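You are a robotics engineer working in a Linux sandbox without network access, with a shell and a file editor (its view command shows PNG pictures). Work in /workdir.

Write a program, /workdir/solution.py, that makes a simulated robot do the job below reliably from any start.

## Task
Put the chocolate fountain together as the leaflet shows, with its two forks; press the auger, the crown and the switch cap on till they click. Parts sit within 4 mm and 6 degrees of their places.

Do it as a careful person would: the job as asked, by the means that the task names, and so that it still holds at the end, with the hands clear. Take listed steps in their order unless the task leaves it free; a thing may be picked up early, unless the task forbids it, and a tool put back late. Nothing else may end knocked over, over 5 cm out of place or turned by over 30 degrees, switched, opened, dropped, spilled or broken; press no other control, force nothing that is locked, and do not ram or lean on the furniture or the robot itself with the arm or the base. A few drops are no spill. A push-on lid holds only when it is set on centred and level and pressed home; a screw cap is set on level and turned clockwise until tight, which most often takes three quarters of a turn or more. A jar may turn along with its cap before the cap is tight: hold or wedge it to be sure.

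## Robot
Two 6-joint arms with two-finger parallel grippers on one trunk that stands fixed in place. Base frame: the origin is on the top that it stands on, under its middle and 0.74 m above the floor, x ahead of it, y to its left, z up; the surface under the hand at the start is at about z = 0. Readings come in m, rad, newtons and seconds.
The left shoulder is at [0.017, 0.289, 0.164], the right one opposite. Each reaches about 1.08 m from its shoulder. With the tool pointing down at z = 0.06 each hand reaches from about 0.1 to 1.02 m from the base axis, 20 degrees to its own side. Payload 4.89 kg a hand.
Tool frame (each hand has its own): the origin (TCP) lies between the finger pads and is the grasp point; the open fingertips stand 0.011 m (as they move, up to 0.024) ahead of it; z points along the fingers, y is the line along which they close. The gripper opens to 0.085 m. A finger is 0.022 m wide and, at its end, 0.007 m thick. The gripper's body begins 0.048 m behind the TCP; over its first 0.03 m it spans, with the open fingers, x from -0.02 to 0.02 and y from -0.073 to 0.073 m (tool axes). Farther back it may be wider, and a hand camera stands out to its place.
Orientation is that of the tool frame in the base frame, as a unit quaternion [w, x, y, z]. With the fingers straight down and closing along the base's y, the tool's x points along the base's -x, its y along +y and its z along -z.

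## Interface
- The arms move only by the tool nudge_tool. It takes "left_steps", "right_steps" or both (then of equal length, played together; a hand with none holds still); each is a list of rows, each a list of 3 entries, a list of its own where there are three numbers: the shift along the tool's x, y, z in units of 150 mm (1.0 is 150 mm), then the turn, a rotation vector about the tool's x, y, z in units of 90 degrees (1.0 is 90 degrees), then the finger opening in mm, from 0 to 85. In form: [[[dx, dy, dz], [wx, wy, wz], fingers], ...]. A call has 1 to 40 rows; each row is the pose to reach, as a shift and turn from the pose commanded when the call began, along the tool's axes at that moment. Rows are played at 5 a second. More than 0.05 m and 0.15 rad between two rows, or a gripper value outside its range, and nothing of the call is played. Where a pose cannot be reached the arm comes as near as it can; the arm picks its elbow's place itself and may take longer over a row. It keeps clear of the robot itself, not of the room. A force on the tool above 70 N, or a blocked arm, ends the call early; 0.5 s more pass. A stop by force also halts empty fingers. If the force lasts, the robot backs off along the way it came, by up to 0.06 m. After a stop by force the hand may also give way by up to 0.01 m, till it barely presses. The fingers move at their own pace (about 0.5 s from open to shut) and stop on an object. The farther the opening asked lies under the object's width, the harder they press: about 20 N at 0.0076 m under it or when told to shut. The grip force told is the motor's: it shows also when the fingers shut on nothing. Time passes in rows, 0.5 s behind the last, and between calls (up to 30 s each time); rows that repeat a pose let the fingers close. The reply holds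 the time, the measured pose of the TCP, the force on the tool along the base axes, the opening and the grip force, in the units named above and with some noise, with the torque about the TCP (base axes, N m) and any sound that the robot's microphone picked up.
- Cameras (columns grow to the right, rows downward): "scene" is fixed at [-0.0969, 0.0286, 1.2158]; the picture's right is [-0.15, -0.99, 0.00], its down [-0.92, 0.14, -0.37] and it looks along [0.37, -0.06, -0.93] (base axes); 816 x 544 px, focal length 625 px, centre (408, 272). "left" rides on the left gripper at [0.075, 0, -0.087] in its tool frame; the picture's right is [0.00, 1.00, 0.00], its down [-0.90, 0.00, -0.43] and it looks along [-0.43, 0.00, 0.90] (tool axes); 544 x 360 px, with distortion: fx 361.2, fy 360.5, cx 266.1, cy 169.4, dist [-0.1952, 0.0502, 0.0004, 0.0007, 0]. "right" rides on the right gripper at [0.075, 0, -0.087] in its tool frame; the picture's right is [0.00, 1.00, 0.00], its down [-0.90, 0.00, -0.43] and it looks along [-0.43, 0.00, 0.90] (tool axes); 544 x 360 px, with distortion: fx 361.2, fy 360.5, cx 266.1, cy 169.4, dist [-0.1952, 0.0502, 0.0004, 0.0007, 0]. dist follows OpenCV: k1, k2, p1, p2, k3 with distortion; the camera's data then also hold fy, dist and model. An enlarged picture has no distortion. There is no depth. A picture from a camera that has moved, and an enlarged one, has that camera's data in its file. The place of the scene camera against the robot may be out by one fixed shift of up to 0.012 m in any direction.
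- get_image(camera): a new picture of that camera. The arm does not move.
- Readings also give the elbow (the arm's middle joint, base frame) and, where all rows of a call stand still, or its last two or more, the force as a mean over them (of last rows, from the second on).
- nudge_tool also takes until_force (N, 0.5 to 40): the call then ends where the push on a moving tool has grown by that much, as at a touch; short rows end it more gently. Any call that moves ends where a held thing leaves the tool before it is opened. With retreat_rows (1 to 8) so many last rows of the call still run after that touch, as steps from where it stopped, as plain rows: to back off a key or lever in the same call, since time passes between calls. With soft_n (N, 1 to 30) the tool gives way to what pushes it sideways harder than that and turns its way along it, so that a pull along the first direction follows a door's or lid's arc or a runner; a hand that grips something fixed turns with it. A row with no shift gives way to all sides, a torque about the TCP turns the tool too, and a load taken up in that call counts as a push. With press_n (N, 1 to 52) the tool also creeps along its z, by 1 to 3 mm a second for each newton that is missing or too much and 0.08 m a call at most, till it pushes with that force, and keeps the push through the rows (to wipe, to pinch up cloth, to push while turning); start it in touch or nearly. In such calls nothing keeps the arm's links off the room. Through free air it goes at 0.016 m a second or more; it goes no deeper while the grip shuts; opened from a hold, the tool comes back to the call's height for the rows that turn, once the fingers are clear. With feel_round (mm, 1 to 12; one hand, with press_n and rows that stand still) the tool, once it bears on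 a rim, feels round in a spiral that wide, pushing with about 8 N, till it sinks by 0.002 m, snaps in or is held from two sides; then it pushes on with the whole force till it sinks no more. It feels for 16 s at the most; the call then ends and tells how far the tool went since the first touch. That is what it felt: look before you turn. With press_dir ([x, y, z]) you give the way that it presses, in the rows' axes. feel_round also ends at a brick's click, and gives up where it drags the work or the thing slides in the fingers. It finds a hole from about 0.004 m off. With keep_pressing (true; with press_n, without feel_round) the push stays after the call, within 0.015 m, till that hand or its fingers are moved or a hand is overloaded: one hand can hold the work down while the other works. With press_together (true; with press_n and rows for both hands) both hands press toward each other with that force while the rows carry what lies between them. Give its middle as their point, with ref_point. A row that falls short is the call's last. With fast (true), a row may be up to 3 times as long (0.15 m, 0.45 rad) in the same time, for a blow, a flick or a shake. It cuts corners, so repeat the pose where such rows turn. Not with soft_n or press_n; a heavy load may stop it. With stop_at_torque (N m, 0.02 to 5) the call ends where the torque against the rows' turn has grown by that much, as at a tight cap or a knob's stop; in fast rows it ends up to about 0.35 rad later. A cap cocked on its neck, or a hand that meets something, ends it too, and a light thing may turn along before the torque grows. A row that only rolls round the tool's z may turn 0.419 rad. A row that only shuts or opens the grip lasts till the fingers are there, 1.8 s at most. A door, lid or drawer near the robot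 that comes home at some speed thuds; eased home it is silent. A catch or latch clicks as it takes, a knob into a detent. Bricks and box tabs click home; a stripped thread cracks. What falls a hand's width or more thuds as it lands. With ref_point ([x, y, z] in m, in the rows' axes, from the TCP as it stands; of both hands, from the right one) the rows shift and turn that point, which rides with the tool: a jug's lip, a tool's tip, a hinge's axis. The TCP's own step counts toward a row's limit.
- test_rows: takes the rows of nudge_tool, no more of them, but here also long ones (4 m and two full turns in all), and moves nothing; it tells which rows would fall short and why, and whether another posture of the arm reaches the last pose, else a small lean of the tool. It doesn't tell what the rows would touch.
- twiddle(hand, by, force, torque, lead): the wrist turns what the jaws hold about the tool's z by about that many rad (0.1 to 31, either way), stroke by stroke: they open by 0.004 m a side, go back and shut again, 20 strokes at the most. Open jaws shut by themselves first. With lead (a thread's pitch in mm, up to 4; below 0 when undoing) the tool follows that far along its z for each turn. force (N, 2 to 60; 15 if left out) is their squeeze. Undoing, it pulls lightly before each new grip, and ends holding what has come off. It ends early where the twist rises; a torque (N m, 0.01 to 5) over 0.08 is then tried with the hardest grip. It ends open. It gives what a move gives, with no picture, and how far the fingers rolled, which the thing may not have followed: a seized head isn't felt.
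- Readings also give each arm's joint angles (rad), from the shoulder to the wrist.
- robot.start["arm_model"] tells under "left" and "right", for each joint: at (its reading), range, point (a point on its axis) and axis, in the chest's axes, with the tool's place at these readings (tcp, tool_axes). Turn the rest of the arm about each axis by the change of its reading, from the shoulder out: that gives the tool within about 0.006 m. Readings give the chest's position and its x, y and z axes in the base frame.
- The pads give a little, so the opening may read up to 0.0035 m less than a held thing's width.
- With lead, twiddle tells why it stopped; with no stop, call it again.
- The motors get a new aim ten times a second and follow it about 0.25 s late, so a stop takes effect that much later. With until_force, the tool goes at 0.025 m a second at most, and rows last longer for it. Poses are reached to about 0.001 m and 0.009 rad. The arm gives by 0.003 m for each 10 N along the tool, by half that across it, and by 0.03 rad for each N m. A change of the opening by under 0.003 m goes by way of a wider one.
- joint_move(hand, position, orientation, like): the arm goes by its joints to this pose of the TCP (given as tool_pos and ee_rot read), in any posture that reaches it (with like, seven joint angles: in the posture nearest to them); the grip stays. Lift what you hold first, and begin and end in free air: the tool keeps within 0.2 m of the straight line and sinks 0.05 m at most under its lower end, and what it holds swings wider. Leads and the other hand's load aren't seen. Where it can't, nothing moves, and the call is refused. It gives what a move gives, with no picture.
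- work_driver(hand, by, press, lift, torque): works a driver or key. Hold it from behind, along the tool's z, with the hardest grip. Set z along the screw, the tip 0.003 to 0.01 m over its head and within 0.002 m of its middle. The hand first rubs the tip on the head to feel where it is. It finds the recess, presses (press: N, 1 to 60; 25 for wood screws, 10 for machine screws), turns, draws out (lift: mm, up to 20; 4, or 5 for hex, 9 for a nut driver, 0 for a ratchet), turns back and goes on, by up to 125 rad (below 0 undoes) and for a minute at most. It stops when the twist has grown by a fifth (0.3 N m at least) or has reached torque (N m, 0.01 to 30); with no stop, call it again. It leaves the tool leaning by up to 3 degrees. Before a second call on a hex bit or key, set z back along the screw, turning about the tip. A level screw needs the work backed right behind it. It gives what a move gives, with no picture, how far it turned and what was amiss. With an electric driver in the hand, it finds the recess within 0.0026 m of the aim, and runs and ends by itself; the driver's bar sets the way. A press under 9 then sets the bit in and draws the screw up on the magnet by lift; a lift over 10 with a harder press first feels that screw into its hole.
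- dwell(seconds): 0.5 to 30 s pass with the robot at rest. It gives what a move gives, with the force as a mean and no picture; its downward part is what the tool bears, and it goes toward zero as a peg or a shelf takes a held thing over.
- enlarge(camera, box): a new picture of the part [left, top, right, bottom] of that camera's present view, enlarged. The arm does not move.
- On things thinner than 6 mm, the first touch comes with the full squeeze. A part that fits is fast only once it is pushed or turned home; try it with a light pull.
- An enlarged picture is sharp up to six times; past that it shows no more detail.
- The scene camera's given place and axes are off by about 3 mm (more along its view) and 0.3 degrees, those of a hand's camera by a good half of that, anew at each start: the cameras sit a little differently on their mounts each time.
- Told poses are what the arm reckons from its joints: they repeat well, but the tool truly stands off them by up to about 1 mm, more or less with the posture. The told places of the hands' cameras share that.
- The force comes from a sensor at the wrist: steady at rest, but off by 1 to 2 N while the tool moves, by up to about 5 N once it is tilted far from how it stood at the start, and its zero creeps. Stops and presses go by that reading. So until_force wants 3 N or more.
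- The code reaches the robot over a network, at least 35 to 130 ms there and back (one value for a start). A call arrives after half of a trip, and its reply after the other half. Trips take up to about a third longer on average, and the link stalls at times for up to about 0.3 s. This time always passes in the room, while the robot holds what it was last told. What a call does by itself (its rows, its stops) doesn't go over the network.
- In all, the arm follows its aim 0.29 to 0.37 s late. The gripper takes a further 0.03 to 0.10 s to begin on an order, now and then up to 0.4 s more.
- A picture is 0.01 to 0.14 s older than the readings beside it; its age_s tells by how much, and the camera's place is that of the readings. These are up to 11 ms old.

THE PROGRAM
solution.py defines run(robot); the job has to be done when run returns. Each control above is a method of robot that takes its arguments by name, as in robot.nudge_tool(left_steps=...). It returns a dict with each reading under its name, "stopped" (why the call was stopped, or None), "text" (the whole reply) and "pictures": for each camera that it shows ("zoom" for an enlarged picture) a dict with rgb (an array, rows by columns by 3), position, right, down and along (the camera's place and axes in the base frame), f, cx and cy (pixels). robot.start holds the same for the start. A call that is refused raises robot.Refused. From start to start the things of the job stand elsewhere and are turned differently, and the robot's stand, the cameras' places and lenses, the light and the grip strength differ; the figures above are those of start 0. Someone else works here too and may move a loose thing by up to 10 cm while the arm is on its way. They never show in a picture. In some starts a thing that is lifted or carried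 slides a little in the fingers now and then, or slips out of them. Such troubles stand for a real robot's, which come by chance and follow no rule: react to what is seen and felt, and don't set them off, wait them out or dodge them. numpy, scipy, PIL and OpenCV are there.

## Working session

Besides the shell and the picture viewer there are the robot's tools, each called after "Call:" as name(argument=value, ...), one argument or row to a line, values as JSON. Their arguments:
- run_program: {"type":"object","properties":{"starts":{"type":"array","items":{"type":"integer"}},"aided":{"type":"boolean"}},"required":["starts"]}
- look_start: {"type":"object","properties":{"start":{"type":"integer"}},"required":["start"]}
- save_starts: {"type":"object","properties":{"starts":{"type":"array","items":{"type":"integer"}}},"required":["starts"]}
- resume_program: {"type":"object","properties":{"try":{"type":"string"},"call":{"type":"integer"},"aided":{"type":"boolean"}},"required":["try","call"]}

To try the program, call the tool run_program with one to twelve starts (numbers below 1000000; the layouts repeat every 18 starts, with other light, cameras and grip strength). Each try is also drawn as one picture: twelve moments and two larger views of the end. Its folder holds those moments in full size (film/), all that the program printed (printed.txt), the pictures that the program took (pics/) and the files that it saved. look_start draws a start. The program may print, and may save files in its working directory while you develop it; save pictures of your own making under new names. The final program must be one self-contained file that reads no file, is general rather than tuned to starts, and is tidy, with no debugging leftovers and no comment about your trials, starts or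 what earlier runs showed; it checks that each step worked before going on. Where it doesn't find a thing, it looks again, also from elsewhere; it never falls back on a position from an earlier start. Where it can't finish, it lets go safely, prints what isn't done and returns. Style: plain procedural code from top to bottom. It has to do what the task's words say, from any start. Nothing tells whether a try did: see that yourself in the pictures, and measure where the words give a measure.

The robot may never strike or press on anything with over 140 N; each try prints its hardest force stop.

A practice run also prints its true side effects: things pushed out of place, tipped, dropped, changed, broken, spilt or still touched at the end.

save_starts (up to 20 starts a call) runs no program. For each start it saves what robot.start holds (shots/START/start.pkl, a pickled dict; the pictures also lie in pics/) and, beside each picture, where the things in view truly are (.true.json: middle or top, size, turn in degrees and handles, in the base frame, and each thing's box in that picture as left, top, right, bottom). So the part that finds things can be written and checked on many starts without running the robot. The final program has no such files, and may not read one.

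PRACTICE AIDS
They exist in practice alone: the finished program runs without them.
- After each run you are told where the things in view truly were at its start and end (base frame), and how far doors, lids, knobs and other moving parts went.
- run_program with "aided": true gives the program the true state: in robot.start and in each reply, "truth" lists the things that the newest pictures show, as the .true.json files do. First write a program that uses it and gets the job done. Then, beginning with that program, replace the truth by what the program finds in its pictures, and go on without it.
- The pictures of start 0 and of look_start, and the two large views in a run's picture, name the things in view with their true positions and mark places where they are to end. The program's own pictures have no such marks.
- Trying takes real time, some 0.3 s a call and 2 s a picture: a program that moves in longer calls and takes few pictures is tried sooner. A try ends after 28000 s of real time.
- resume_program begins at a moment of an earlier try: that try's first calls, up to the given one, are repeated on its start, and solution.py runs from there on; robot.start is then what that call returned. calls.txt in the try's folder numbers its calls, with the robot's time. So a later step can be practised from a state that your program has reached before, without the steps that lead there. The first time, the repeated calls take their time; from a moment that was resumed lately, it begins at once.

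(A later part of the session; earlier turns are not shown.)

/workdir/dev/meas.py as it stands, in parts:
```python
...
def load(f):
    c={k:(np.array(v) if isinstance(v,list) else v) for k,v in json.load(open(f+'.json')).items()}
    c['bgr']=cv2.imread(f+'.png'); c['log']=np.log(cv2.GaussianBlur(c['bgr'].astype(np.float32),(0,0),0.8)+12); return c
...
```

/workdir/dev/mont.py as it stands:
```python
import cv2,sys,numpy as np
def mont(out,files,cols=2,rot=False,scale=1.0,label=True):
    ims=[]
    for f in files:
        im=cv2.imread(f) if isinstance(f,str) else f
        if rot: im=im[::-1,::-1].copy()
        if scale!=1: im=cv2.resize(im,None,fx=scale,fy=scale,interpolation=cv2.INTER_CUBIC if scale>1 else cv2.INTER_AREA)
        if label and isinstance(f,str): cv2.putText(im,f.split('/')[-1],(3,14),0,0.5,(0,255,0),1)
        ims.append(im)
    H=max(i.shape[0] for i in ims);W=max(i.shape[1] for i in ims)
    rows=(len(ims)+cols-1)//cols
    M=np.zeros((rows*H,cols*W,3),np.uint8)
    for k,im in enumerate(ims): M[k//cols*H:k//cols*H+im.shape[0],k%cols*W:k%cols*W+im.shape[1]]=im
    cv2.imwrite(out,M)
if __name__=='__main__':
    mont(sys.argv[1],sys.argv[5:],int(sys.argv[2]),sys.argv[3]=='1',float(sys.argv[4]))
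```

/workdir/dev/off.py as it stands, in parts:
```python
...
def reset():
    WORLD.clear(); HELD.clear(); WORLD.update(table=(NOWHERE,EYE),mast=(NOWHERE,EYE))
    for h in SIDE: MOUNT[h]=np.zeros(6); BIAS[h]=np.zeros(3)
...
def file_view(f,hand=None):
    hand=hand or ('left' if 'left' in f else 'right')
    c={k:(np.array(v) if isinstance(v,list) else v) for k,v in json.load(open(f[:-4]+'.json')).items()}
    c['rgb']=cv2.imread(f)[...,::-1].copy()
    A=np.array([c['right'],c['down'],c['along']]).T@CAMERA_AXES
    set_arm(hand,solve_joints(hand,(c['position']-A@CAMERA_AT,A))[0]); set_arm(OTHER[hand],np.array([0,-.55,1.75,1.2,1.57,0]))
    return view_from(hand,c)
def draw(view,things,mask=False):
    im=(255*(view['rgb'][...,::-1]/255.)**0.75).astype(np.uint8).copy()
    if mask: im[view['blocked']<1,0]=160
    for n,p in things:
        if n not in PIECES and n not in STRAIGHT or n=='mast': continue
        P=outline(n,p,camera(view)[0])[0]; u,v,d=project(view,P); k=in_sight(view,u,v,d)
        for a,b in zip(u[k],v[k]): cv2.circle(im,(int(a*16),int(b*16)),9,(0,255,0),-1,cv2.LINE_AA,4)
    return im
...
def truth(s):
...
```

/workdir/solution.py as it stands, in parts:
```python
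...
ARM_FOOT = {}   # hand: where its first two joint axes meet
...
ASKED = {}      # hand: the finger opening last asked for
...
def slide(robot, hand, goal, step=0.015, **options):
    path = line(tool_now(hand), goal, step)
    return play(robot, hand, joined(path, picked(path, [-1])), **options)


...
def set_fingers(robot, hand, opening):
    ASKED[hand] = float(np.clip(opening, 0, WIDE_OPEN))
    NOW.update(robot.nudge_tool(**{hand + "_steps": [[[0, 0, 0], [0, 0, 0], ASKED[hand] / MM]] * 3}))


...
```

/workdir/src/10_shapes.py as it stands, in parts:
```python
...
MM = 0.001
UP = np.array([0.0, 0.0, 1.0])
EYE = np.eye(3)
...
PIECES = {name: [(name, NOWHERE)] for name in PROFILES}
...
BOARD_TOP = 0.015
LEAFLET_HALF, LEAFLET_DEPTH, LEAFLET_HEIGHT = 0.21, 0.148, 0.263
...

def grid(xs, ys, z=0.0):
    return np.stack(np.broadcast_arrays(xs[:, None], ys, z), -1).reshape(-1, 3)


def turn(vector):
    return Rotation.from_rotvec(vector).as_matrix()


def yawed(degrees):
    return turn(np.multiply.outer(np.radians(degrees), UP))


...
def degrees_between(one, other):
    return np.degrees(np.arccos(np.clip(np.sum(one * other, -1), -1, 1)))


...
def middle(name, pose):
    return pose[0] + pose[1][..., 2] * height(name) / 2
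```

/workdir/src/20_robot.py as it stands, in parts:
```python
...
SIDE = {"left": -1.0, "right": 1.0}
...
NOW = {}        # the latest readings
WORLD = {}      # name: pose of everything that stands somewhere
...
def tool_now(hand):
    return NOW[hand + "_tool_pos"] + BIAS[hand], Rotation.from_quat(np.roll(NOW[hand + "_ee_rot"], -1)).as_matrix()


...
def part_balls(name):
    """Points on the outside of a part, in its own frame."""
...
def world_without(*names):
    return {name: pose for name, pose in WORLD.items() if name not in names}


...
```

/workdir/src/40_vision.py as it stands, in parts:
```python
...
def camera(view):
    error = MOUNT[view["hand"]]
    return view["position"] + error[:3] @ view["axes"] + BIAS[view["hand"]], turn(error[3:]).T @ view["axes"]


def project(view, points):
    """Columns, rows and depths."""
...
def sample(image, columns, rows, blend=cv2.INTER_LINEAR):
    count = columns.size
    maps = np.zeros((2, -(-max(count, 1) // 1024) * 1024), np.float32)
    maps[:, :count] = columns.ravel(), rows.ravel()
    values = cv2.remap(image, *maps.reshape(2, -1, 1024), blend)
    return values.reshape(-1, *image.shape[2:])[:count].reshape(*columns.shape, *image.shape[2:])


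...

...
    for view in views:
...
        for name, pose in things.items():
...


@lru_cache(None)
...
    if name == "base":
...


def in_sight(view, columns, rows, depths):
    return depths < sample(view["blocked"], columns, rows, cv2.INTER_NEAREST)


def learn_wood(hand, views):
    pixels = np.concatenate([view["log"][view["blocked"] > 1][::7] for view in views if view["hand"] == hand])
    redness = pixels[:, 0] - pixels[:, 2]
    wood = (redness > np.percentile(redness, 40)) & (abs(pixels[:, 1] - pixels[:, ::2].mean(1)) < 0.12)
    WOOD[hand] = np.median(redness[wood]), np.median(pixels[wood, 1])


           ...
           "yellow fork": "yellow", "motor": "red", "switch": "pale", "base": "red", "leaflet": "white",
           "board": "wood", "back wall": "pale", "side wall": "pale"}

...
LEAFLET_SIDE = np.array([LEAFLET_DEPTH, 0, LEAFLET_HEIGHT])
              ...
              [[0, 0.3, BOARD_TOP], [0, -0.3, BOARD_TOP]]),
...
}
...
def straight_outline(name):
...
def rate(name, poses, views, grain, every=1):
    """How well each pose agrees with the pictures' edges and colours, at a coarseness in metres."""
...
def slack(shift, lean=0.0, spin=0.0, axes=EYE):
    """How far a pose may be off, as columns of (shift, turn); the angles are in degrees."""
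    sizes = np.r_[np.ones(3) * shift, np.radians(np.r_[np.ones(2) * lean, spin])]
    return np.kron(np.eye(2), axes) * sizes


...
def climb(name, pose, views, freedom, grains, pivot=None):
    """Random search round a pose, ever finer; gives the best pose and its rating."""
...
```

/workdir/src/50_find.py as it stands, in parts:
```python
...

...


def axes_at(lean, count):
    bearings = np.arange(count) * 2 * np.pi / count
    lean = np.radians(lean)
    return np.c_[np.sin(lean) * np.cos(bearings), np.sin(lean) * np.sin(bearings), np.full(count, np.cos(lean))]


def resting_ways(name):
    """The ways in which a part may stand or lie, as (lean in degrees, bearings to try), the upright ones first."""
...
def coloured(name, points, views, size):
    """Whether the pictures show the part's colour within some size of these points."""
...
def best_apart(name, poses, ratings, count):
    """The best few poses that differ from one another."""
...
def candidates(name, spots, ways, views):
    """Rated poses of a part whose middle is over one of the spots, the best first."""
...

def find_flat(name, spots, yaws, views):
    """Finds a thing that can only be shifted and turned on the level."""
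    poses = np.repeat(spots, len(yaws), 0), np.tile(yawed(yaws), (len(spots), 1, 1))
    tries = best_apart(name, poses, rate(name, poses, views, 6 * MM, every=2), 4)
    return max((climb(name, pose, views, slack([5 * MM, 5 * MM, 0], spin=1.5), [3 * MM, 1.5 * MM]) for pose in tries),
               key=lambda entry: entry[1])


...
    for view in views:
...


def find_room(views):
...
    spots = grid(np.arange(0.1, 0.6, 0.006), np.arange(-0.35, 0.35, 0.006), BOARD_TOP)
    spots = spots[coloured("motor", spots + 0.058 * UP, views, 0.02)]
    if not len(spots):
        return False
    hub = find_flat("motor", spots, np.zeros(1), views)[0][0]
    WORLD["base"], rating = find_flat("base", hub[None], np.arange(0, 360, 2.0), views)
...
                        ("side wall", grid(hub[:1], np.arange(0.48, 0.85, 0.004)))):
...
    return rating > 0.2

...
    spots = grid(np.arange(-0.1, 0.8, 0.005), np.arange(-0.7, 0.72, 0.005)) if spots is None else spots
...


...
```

View /workdir/tmp/a.png

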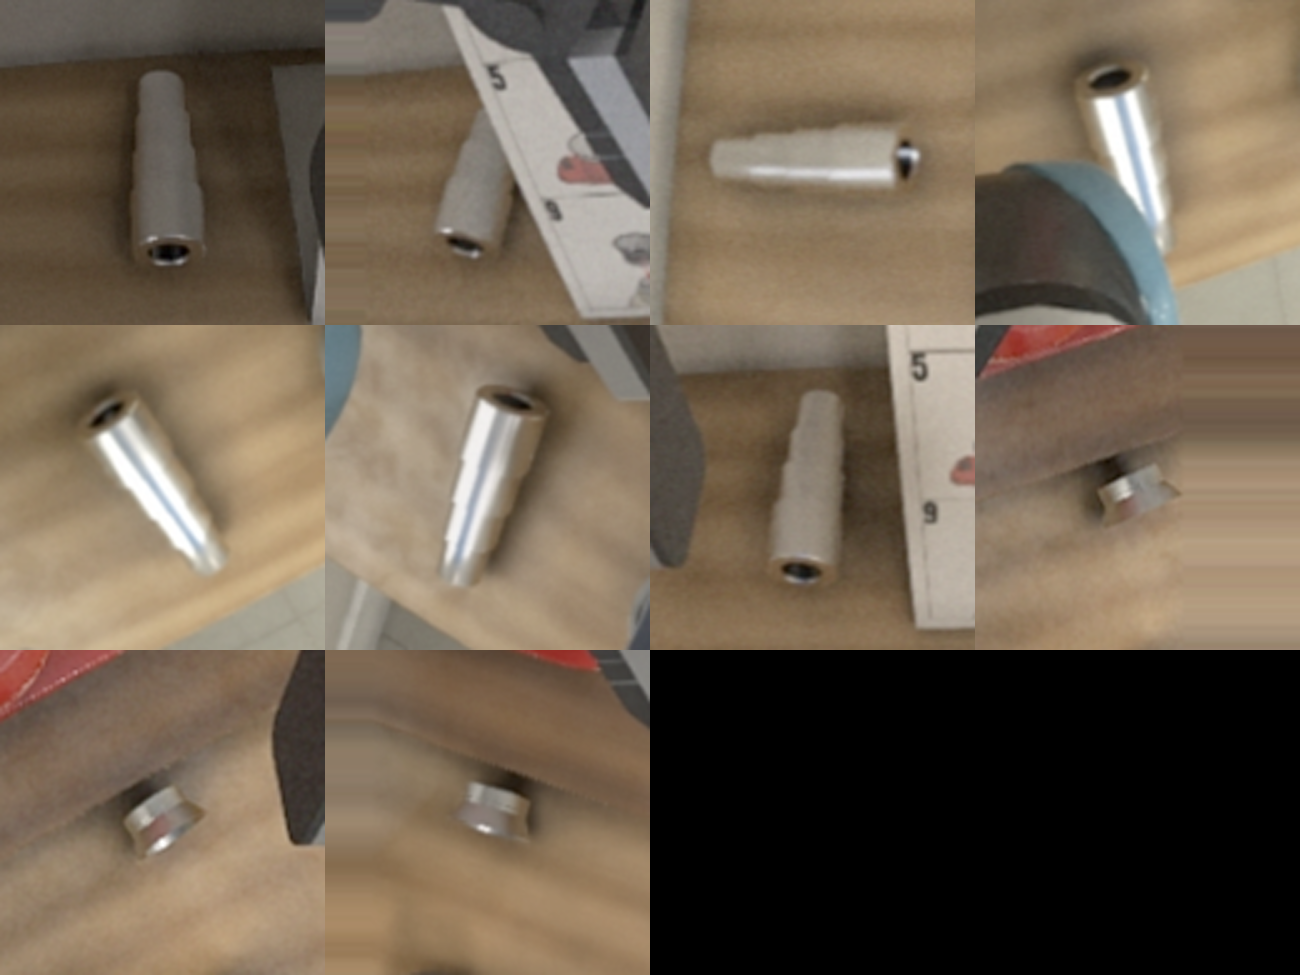

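```bash
cd /workdir && python3 - <<'E'
s=open('src/40_vision.py').read()
s=s.replace('''def in_sight(view, columns, rows, depths):''','''def unexplained(views, things):
    """The pictures with these things and the walls blanked out."""
    blanked = []
    for view in views:
        blocked, (eye, axes) = view["blocked"].copy(), camera(view)
        for name, pose in things.items():
            for points in cover_points(name):
                points = pose[0] + points @ pose[1].T
                local = (points - eye) @ axes.T
                ahead = np.hypot(local[:, 0], local[:, 1]) < 1.6 * local[:, 2]
                if ahead.sum() > 2:
                    hull = cv2.convexHull(np.int32(np.stack(project(view, points[ahead])[:2], -1)))
                    cv2.fillConvexPoly(blocked, hull, 0)
                    cv2.polylines(blocked, [hull], True, 0, 1 + int(0.004 * view["f"] / np.median(local[ahead, 2])))
        blanked.append(dict(view, blocked=blocked))
    return blanked


@lru_cache(None)
def cover_points(name):
    """Sets of points whose outlines cover a thing in a picture."""
    if name == "base":
        return [grid(np.linspace(-0.07, 0.07, 8), np.linspace(-0.13, 0.13, 12), 0.013)] + [
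            part_balls(piece)[:, :3] + offset for piece, offset in PIECES[name]]
    if name == "leaflet":
        return [np.concatenate([grid(np.zeros(1), np.linspace(-1, 1, 15) * LEAFLET_HALF) + share * LEAFLET_SIDE
                                for share in np.linspace(0, 1, 12)])]
    if name.endswith("wall"):
        along = EYE[1] if name == "back wall" else EYE[0]
        return [np.array([(start + run) * along + rise * UP for run in (0, 0.05, 0.1) for rise in np.arange(0, 0.6, 0.04)])
                for start in np.arange(-1, 1, 0.1)]
    return [part_balls(name)[:, :3]] if name in PIECES else []


def in_sight(view, columns, rows, depths):''')
s=s.replace('''    "back wall": ([[[0, -0.55, 0], [0, 0.55, 0]]], [[-0.015, y, 0] for y in np.linspace(-0.55, 0.55, 12)]),
    "side wall": ([[[-0.25, 0, 0], [0.3, 0, 0]]], [[x, -0.015, 0] for x in np.linspace(-0.25, 0.3, 12)]),''','''    "back wall": ([[[0, -0.55, 0], [0, 0.55, 0]]], [[0, y, 0.025] for y in np.linspace(-0.55, 0.55, 12)]),
    "side wall": ([[[-0.25, 0, 0], [0.3, 0, 0]]], [[x, 0, 0.025] for x in np.linspace(-0.25, 0.3, 12)]),''')
s=s.replace('''"back wall": "wood", "side wall": "wood"}''','''"back wall": "pale", "side wall": "pale"}''')
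open('src/40_vision.py','w').write(s)

s=open('src/50_find.py').read()
a=s.index('def search(name')
s=s[:a]+'''def find_flat(name, spots, yaws, views):
    """Finds a thing that can only be shifted and turned on the level."""
    poses = np.repeat(spots, len(yaws), 0), np.tile(yawed(yaws), (len(spots), 1, 1))
    tries = best_apart(name, poses, rate(name, poses, views, 6 * MM, every=2), 4)
    return max((climb(name, pose, views, slack([5 * MM, 5 * MM, 0], spin=1.5), [3 * MM, 1.5 * MM]) for pose in tries),
               key=lambda entry: entry[1])


def find_board(views):
    """The board is the darker oblong under the base."""
    near = np.arange(-0.06, 0.061, 0.003)
    spots = grid(near, near) + WORLD["base"][0] * [1, 1, 0]
    axes = WORLD["base"][1]
    edges = straight_outline("board")[::2]
    points, outward = edges[:, :3] @ axes.T, -np.cross(UP, edges[:, 3:6]) @ axes.T * -1
    steps, looks = np.zeros((2, len(spots)))
    for view in views:
        for span in (0.005, 0.012, 0.025):
            inner, outer = (project(view, np.float32(spots[:, None] + points + side * span * outward)) for side in (-1, 1))
            seen = in_sight(view, *inner) & in_sight(view, *outer)
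            step = sample(view["log"], *outer[:2])[..., 1] - sample(view["log"], *inner[:2])[..., 1]
            steps, looks = steps + (np.clip(step, -0.2, 0.2) * seen).sum(1), looks + seen.sum(1)
    return spots[np.argmax(steps / (looks + 1))], axes


def find_room(views):
    """Finds the base, the leaflet, the two walls and the board."""
    spots = grid(np.arange(0.1, 0.6, 0.006), np.arange(-0.35, 0.35, 0.006), BOARD_TOP)
    spots = spots[coloured("motor", spots + 0.058 * UP, views, 0.02)]
    if not len(spots):
        return False
    hub = find_flat("motor", spots, np.zeros(1), views)[0][0]
    WORLD["base"], rating = find_flat("base", hub[None], np.arange(0, 360, 2.0), views)
    spots = grid(np.arange(0.1, 0.35, 0.008), np.arange(-0.25, 0.25, 0.016)) + hub * [1, 1, 0]
    WORLD["leaflet"] = find_flat("leaflet", spots, np.arange(-8, 9, 2.0), views)[0]
    views = unexplained(views, {name: WORLD[name] for name in ("base", "leaflet")})
    for name, spots in (("back wall", grid(WORLD["leaflet"][0][0] + np.arange(0.16, 0.35, 0.004), hub[1:2])),
                        ("side wall", grid(hub[:1], np.arange(0.48, 0.85, 0.004)))):
        WORLD[name] = find_flat(name, spots, np.arange(-4, 5, 2.0), views)[0]
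    WORLD["board"] = find_board(views)
    return rating > 0.2


def search(name, views, ways, spots=None):
    """Rated poses of a part in what the known things leave of the pictures."""
    spots = grid(np.arange(-0.1, 0.8, 0.005), np.arange(-0.7, 0.72, 0.005)) if spots is None else spots
    return candidates(name, spots, ways, unexplained(views, world_without(name, name.replace("fork", "holder"))))


def find_parts(names, views):
    """Finds the parts that stand upright, then those that don't."""
    upright = {}
    for name in names:
        WORLD.pop(name, None)
    for name in names:
        upright[name] = search(name, views, resting_ways(name)[0])
        if upright[name] and upright[name][0][0] > SURE[name]:
            WORLD[name] = upright[name][0][1]
            LEADS[name] = upright[name]
    for name in names:
        if name not in WORLD:
            LEADS[name] = sorted(search(name, views, sum(resting_ways(name), [])), key=lambda entry: -entry[0])
            if LEADS[name]:
                WORLD[name] = LEADS[name][0][1]
'''
s=s.replace('''SEARCH_ORDER = ["basin", "large tier", "middle tier", "small tier", "green fork", "yellow fork", "auger", "cap",
                "tower", "crown"]
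''','''# The parts in the order of search, with the rating from which an upright one is believed.
SURE = {"basin": 0.55, "large tier": 0.6, "middle tier": 0.6, "small tier": 0.6, "green fork": 0.25,
        "yellow fork": 0.25, "auger": 0.38, "tower": 0.4, "crown": 0.55, "cap": 0.48}
LEADS = {}      # name: rated poses where it may be
''')
g=s[s.index('def grid('):s.index('def axes_at')]
s=s.replace(g,'')
open('src/50_find.py','w').write(s)
s=open('src/10_shapes.py').read()
s=s.replace('def turn(vector):',g+'def turn(vector):')
open('src/10_shapes.py','w').write(s)
E
cat > dev/t1.py <<'E'
exec(open('/workdir/dev/off.py').read())
for s in map(int,sys.argv[1:]):
    reset(); T=truth(s)
    views=[file_view(f) for f in sorted(glob.glob(f'runs/006_start{s}/pics/*t.png'))[2:]]
    for h in SIDE: learn_wood(h,views)
    t=time.time(); ok=find_room(views); print('start',s,ok,'%.1fs'%(time.time()-t),end=' ')
    print([(n,((WORLD[n][0]-WORLD['base'][0])*1000).round().astype(int).tolist()[:2],round(float(np.degrees(np.arctan2(WORLD[n][1][1,0],WORLD[n][1][0,0]))),1)) for n in ('board','leaflet','back wall','side wall')])
    t=time.time(); find_parts(list(SURE),views); print('  %.1fs'%(time.time()-t))
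    for n in SURE:
        if n not in WORLD: print('  ',n,'none'); continue
        F=LEADS[n]; c=middle(n,WORLD[n])
        if n in ('tower','crown','cap') or n not in T or np.linalg.norm(c-T[n]['centre'])>0.008: print('   %-12s'%n,np.round([f[0] for f in F[:4]],2),'err',((c-T[n]['centre'])*1000).round(0) if n in T else c,'tilt %.0f'%degrees_between(WORLD[n][1][:,2],UP),T.get(n,{}).get('tilt'))
    mont(f'tmp/s{s}.png',[draw(v,WORLD.items(),True) for v in unexplained(views,WORLD)],3,True)
E
export OMP_NUM_THREADS=1 OPENBLAS_NUM_THREADS=1; (python3 dev/t1.py 0 5 9 > tmp/o1.txt 2>&1 &) ; python3 dev/t1.py 4 6 10; sleep 3; cat tmp/o1.txt
```

```text
start 4 True 3.2s [('board', [27, -3], -0.3), ('leaflet', [208, -4], 1.3), ('back wall', [413, 3], -0.5), ('side wall', [-2, 606], 0.1)]
  18.0s
   tower        [0.36 0.31 0.31 0.3 ] err [ 2. -0.  3.] tilt 96 95
   crown        [0.59 0.16 0.16 0.15] err [ 0. -2. -2.] tilt 4 0
   cap          [0.54 0.52 0.22 0.19] err [ 0. -2. -1.] tilt 3 0
start 6 True 2.8s [('board', [27, 6], -0.1), ('leaflet', [216, -10], 0.3), ('back wall', [414, -5], -0.1), ('side wall', [1, 607], 0.2)]
  12.5s
   yellow fork  [0.49 0.4  0.07] err [ 7. -7. -1.] tilt 6 1
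   tower        [0.44 0.41 0.31 0.29] err [ 4.  0. -1.] tilt 93 95
   crown        [0.67 0.28 0.21 0.19] err [ 2. -3. -2.] tilt 5 0
   cap          [0.55 0.15 0.1 ] err [ 1. -1. -6.] tilt 10 0
start 10 True 3.2s [('board', [27, -9], 0.1), ('leaflet', [211, -20], 1.8), ('back wall', [414, 0], 0.0), ('side wall', [-1, 603], -0.2)]
  15.2s
   basin        [0.76 0.7  0.7  0.69] err [0.3304 0.3854 0.0314] tilt 2 None
   tower        [0.42 0.36 0.32 0.32] err [-1. -1. -1.] tilt 96 95
   crown        [0.69 0.24 0.18 0.14] err [-1. -0. -1.] tilt 2 0
   cap          [0.57 0.16 0.11 0.05] err [-1.  0. -1.] tilt 4 0
start 0 True 3.5s [('board', [30, -6], 0.1), ('leaflet', [219, 7], 0.8), ('back wall', [414, -3], 0.1), ('side wall', [0, 604], -0.0)]
  12.1s
   tower        [0.45 0.24 0.19 0.14] err [-1.  0. -2.] tilt 1 0
   crown        [0.76 0.75 0.72 0.17] err [-1. -0. -2.] tilt 5 0
   cap          [0.61 0.19 0.16 0.12] err [-0. -0. -1.] tilt 5 0
start 5 True 2.8s [('board', [27, -15], -0.0), ('leaflet', [218, -16], -0.6), ('back wall', [414, 0], 0.1), ('side wall', [0, 604], -0.1)]
  13.8s
   tower        [0.38 0.36 0.35 0.31] err [-4.  8.  1.] tilt 88 95
   crown        [0.69 0.5  0.2  0.14] err [-2.  2.  2.] tilt 4 0
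   cap          [0.53 0.51 0.37 0.14] err [-2.  2.  0.] tilt 3 0
start 9 True 2.7s [('board', [24, 9], 0.6), ('leaflet', [219, 12], 0.7), ('back wall', [415, 2], 0.7), ('side wall', [-1, 605], -0.1)]
  17.6s
   tower        [0.45 0.43 0.1  0.08] err [-4.  2. -2.] tilt 1 0
   crown        [0.49 0.48 0.48 0.48] err [  34. -553.    3.] tilt 119 74
   cap          [0.5  0.2  0.1  0.08] err [ 2. -2. -2.] tilt 3 0
```

```bash
cd /workdir && python3 - <<'E'
exec(open('/workdir/dev/off.py').read())
for s in (0,1,2,7,11):
    d=pickle.load(open(f'shots/{s}/start.pkl','rb'))
    for h in SIDE:
        NOW.update(d); p,A=tool_now(h); c=d['pictures'][h]
        print(s,h,(c['position']-p)@A,np.array([c['right'],c['down'],c['along']])[2]@A,c['f'],c['cx'],c['cy'],c['rgb'].shape,list(c.keys()) if s==0 else '')
print([ (f,cv2.imread(f).shape) for f in sorted(glob.glob('runs/004_start1/pics/*zoom*png'))[:4]])
E
cat runs/005_start1/printed.txt | head -30; cat runs/005_start1/calls.txt | head
```

```text
0 left [ 0.0743  0.0001 -0.0873] [-0.4313  0.0004  0.9022] 361.2 266.1 169.4 (360, 544, 3) ['position', 'right', 'down', 'along', 'f', 'cx', 'cy', 'fy', 'dist', 'model', 'age_s', 'rgb']
0 right [ 0.0751  0.0005 -0.0877] [-0.4311  0.0004  0.9023] 361.2 266.1 169.4 (360, 544, 3) ['position', 'right', 'down', 'along', 'f', 'cx', 'cy', 'fy', 'dist', 'model', 'age_s', 'rgb']
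1 left [ 0.0746 -0.0008 -0.0874] [-0.4302 -0.0001  0.9027] 361.2 266.1 169.4 (360, 544, 3) 
1 right [ 0.0745 -0.0006 -0.0879] [-0.4313  0.0008  0.9021] 361.2 266.1 169.4 (360, 544, 3) 
2 left [ 0.0758 -0.0004 -0.0876] [-0.4309 -0.0006  0.9024] 361.2 266.1 169.4 (360, 544, 3) 
2 right [ 0.0752 -0.0006 -0.088 ] [-0.4299  0.0009  0.9029] 361.2 266.1 169.4 (360, 544, 3) 
7 left [ 0.0761 -0.0001 -0.0871] [-0.4293 -0.0009  0.9032] 361.2 266.1 169.4 (360, 544, 3) 
7 right [ 0.0749 -0.0007 -0.0878] [-0.4296 -0.0005  0.903 ] 361.2 266.1 169.4 (360, 544, 3) 
11 left [ 0.0747 -0.0007 -0.0871] [-0.4296 -0.0014  0.903 ] 361.2 266.1 169.4 (360, 544, 3) 
11 right [ 0.0744 -0.0003 -0.0879] [-0.4309 -0.0006  0.9023] 361.2 266.1 169.4 (360, 544, 3) 
[('runs/004_start1/pics/004_zoom.png', (358, 544, 3)), ('runs/004_start1/pics/006_zoom.png', (358, 544, 3)), ('runs/004_start1/pics/008_zoom.png', (358, 544, 3)), ('runs/004_start1/pics/011_zoom.png', (358, 544, 3))]
short left [ 0.26071841 -0.25104818  0.22260999] 0.017263509969835836 None
no ik [ 0.55471841 -0.24504818  0.20760999]
[ 0.0751504 -0.0003001 -0.0870001] [-4.31814720e-01  7.99705602e-05  9.01879971e-01]
[ 7.46240633e-02 -3.46130493e-05 -8.73947251e-02] [-4.31179776e-01  9.44499405e-05  9.02192663e-01]
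[ 7.46240633e-02 -3.46130493e-05 -8.73947251e-02] [-4.31278361e-01  5.94730224e-04  9.02191815e-01]
[ 0.07503287 -0.00042418 -0.08735599] [-0.43039617 -0.00154054  0.90264944]
1 2.5 s nudge_tool
2 4.2 s nudge_tool
3 8.5 s nudge_tool
4 8.6 s enlarge
5 10.9 s nudge_tool
6 10.9 s enlarge
7 13.6 s nudge_tool
8 13.7 s enlarge
9 15.0 s nudge_tool
10 15.1 s enlarge
```

```bash
cd /workdir && cat > dev/e5.py <<'E'
def run(robot):
    NOW.update(robot.start)
    np.set_printoptions(precision=5,suppress=True,linewidth=200)
    for h in SIDE:
        ARM_FOOT[h]=np.array(robot.start['arm_model'][h]['point'][0])+[0,0,0.164]; ASKED[h]=0.085
    h='right'
    def show(tag):
        c=robot.get_image(camera=h)['pictures'][h]; p,A=tool_now(h)
        print(tag,NOW['time_s'],p,NOW[h+'_ee_rot'],'cam',c['position'],(c['position']-p)@A,np.array(c['along'])@A,c['age_s'])
    show('start')
    for k in range(3):
        NOW.update(robot.dwell(seconds=0.5)); show('dwell')
    for d in ((-0.1,0.1,0),(0,0,-0.05),(0.001,0,0),(0,0.0005,0)):
        p,A=tool_now(h); goal=(p+d,A)
        slide(robot,h,goal); show('moved'); print('   err',tool_now(h)[0]-goal[0])
        for k in range(2):
            NOW.update(robot.dwell(seconds=0.5)); show('dwell')
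    print(NOW['text'])
    for o in (0.03,0.0):
        set_fingers(robot,h,o); print(NOW['text'])
E
cat src/[123]0*.py dev/e5.py > solution.py
```

```text
(no output)
```

Call:
run_program(
  starts=[1],
)

```text
start 1: the program ran to its end; ended at 23 s after 33 calls; force stops 0; side effects: none; picture: runs/007_start1/film.png
truly, at the start (base frame, m): fountain basin middle [0.239, 0.285, 0.032], turned 175.0 degrees; fountain tower middle [0.458, 0.287, 0.08], turned -80.0 degrees; large tier middle [0.263, -0.255, 0.031], turned 33.0 degrees; middle tier middle [0.47, 0.174, 0.031], turned 90.0 degrees; small tier middle [0.557, -0.249, 0.016], turned 43.0 degrees; dipping fork middle [0.379, -0.23, 0.075], turned -90.0 degrees; dipping fork middle [0.429, -0.29, 0.075], turned -90.0 degrees; auger middle [0.468, -0.205, 0.078], turned -90.0 degrees; fountain crown middle [0.491, 0.015, 0.027], turned -14.0 degrees; switch cap middle [0.369, -0.129, 0.024], turned -141.0 degrees; fountain leaflet middle [0.641, 0.035, 0.133], turned -88.0 degrees; fountain base middle [0.333, 0.04, 0.056], turned -90.0 degrees; walnut board middle [0.353, 0.04, 0.033], turned -90.0 degrees
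truly, at the end (base frame, m): fountain basin middle [0.239, 0.285, 0.032], turned 175.0 degrees; fountain tower middle [0.458, 0.287, 0.08], turned -80.0 degrees; large tier middle [0.263, -0.255, 0.031], turned 33.0 degrees; middle tier middle [0.47, 0.174, 0.031], turned 90.0 degrees; small tier middle [0.557, -0.249, 0.016], turned 43.0 degrees; dipping fork middle [0.379, -0.23, 0.075], turned -90.0 degrees; dipping fork middle [0.429, -0.29, 0.075], turned -90.0 degrees; auger middle [0.468, -0.205, 0.078], turned -90.0 degrees; fountain crown middle [0.491, 0.015, 0.027], turned -14.0 degrees; switch cap middle [0.369, -0.129, 0.024], turned -141.0 degrees; fountain leaflet middle [0.641, 0.035, 0.133], turned -88.0 degrees; fountain base middle [0.333, 0.04, 0.056], turned -90.0 degrees; walnut board middle [0.353, 0.04, 0.033], turned -90.0 degrees
0046  0.90224] 0.025
time_s: 19.8
left_tool_pos: [0.5486, 0.1188, 0.2736]
left_ee_rot: [0.0, 0.0, 1.0, 0.0]
left_force: [-0.5, -0.5, 0.4]
left_mean force: [-0.58, -0.8, 0.22]
left_ft_torque: [0.09, -0.07, -0.01]
left_opening: 0.0852
left_grasp_force: 0.1
left_joint angles: [0.318, 0.171, 0.0, 1.573, 1.742, 1.571, 0.318]
left_elbow: [0.1259, 0.3908, 0.5832]
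right_tool_pos: [0.5436, -0.3496, 0.2515]
right_ee_rot: [-0.001, 0.001, 1.0, 0.0]
right_force: [-0.2, -0.4, 0.0]
right_mean force: [-0.51, -0.32, 0.19]
right_ft_torque: [0.07, -0.06, 0.0]
right_opening: 0.0852
right_grasp_force: 0.0
right_joint angles: [-0.134, -0.024, 0.0, 1.84, 1.815, 1.571, -0.133]
right_elbow: [0.0512, -0.4118, 0.5891]
chest position: [0.0001, -0.0001, 0.164]
chest axes: [[1.0, 0.0, 0.0], [0.0, 1.0, 0.0], [0.0, 0.0, 1.0]]
time_s: 21.6
left_tool_pos: [0.5486, 0.1188, 0.2736]
left_ee_rot: [0.0, 0.0, 1.0, 0.0]
left_force: [-0.8, -1.1, 0.5]
left_mean force: [-0.68, -0.77, 0.19]
left_ft_torque: [0.17, -0.1, -0.01]
left_opening: 0.0852
left_grasp_force: 0.0
left_joint angles: [0.318, 0.171, 0.0, 1.573, 1.742, 1.571, 0.318]
left_elbow: [0.1259, 0.3908, 0.5832]
right_tool_pos: [0.5436, -0.3496, 0.2515]
right_ee_rot: [-0.001, 0.001, 1.0, 0.0]
right_force: [-0.2, -0.4, 0.3]
right_mean force: [-0.3, -0.24, 0.08]
right_ft_torque: [0.09, -0.04, 0.0]
right_opening: 0.0304
right_grasp_force: 0.1
right_joint angles: [-0.134, -0.024, 0.0, 1.84, 1.815, 1.571, -0.133]
right_elbow: [0.0512, -0.4118, 0.5891]
right joints allow a turn about the tool's z of: [3.142, -2.793]
chest position: [0.0001, -0.0001, 0.164]
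chest axes: [[1.0, 0.0, 0.0], [0.0, 1.0, 0.0], [0.0, 0.0, 1.0]]
time_s: 23.1
left_tool_pos: [0.5486, 0.1188, 0.2736]
left_ee_rot: [0.0, 0.0, 1.0, 0.0]
left_force: [-0.4, -0.9, 0.3]
left_mean force: [-0.63, -0.81, 0.23]
left_ft_torque: [0.12, -0.05, 0.0]
left_opening: 0.0852
left_grasp_force: 0.1
left_joint angles: [0.318, 0.171, 0.0, 1.573, 1.742, 1.571, 0.318]
left_elbow: [0.1259, 0.3908, 0.5832]
right_tool_pos: [0.5436, -0.3496, 0.2515]
right_ee_rot: [-0.001, 0.001, 1.0, 0.0]
right_force: [-0.5, -0.2, 0.4]
right_mean force: [-0.37, -0.28, 0.3]
right_ft_torque: [0.05, -0.1, 0.0]
right_opening: 0.0
right_grasp_force: 33.2
right_joint angles: [-0.134, -0.024, 0.0, 1.84, 1.815, 1.571, -0.133]
right_elbow: [0.0512, -0.4118, 0.5891]
right joints allow a turn about the tool's z of: [3.142, -2.793]
chest position: [0.0001, -0.0001, 0.164]
chest axes: [[1.0, 0.0, 0.0], [0.0, 1.0, 0.0], [0.0, 0.0, 1.0]]
```

```bash
cd /workdir && head -21 runs/007_start1/printed.txt | cut -c1-190
```

```text
start 0.0 [ 0.6422 -0.4496  0.3016] [-0.001, 0.001, 1.0, 0.0] cam [ 0.5679 -0.45    0.3896] [ 0.07447 -0.00055 -0.08785] [-0.4312   0.00086  0.90224] 0.043
dwell 1.1 [ 0.6422 -0.4496  0.3016] [-0.001, 0.001, 1.0, 0.0] cam [ 0.5679 -0.4501  0.3896] [ 0.07447 -0.00065 -0.08785] [-0.4313   0.00076  0.90214] 0.039
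dwell 2.3 [ 0.6422 -0.4496  0.3016] [-0.001, 0.001, 1.0, 0.0] cam [ 0.5679 -0.4501  0.3896] [ 0.07447 -0.00065 -0.08785] [-0.4313   0.00076  0.90214] 0.026
dwell 3.5 [ 0.6422 -0.4495  0.3016] [-0.001, 0.001, 1.0, 0.0] cam [ 0.5679 -0.4501  0.3896] [ 0.07447 -0.00075 -0.08785] [-0.4313   0.00076  0.90214] 0.022
moved 6.4 [ 0.542  -0.35    0.3014] [0.0, 0.001, 1.0, 0.0] cam [ 0.4676 -0.3503  0.3893] [ 0.0744  -0.00045 -0.0879 ] [-0.43     0.00006  0.9028 ] 0.033
   err [-0.0002 -0.0005 -0.0002]
dwell 7.6 [ 0.542  -0.3501  0.3013] [-0.001, 0.001, 1.0, 0.0] cam [ 0.4677 -0.3504  0.3892] [ 0.07447 -0.00045 -0.08775] [-0.43131  0.00026  0.90214] 0.029
dwell 8.8 [ 0.542  -0.3501  0.3013] [-0.001, 0.001, 1.0, 0.0] cam [ 0.4677 -0.3504  0.3892] [ 0.07447 -0.00045 -0.08775] [-0.43141  0.00026  0.90214] 0.026
moved 10.5 [ 0.542  -0.3499  0.2513] [-0.001, 0.001, 1.0, 0.0] cam [ 0.4681 -0.3503  0.3395] [ 0.07408 -0.00055 -0.08805] [-0.43111  0.00026  0.90234] 0.034
   err [0.     0.0002 0.    ]
dwell 11.7 [ 0.5421 -0.3499  0.2515] [-0.001, 0.001, 1.0, 0.0] cam [ 0.4681 -0.3503  0.3396] [ 0.07418 -0.00055 -0.08795] [-0.43131  0.00026  0.90224] 0.03
dwell 12.8 [ 0.5421 -0.35    0.2515] [-0.001, 0.001, 1.0, 0.0] cam [ 0.4681 -0.3503  0.3396] [ 0.07418 -0.00045 -0.08795] [-0.43131  0.00026  0.90224] 0.027
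moved 14.0 [ 0.5436 -0.3496  0.2515] [-0.001, 0.001, 1.0, 0.0] cam [ 0.4693 -0.3499  0.3396] [ 0.07448 -0.00045 -0.08795] [-0.43121  0.00046  0.90224] 0.033
   err [0.0005 0.0004 0.    ]
dwell 15.2 [ 0.5436 -0.3496  0.2515] [-0.001, 0.001, 1.0, 0.0] cam [ 0.4693 -0.3499  0.3397] [ 0.07448 -0.00045 -0.08805] [-0.43121  0.00046  0.90224] 0.04
dwell 16.3 [ 0.5436 -0.3496  0.2515] [-0.001, 0.001, 1.0, 0.0] cam [ 0.4693 -0.3499  0.3396] [ 0.07448 -0.00045 -0.08795] [-0.43121  0.00046  0.90224] 0.026
moved 17.5 [ 0.5436 -0.3496  0.2515] [-0.001, 0.001, 1.0, 0.0] cam [ 0.4693 -0.3499  0.3397] [ 0.07448 -0.00045 -0.08805] [-0.43121  0.00046  0.90224] 0.022
   err [ 0.     -0.0005  0.    ]
dwell 18.7 [ 0.5436 -0.3496  0.2515] [-0.001, 0.001, 1.0, 0.0] cam [ 0.4693 -0.3499  0.3397] [ 0.07448 -0.00045 -0.08805] [-0.43121  0.00046  0.90224] 0.052
dwell 19.8 [ 0.5436 -0.3496  0.2515] [-0.001, 0.001, 1.0, 0.0] cam [ 0.4693 -0.3499  0.3397] [ 0.07448 -0.00045 -0.08805] [-0.43121  0.00046  0.90224] 0.025
time_s: 19.8
```

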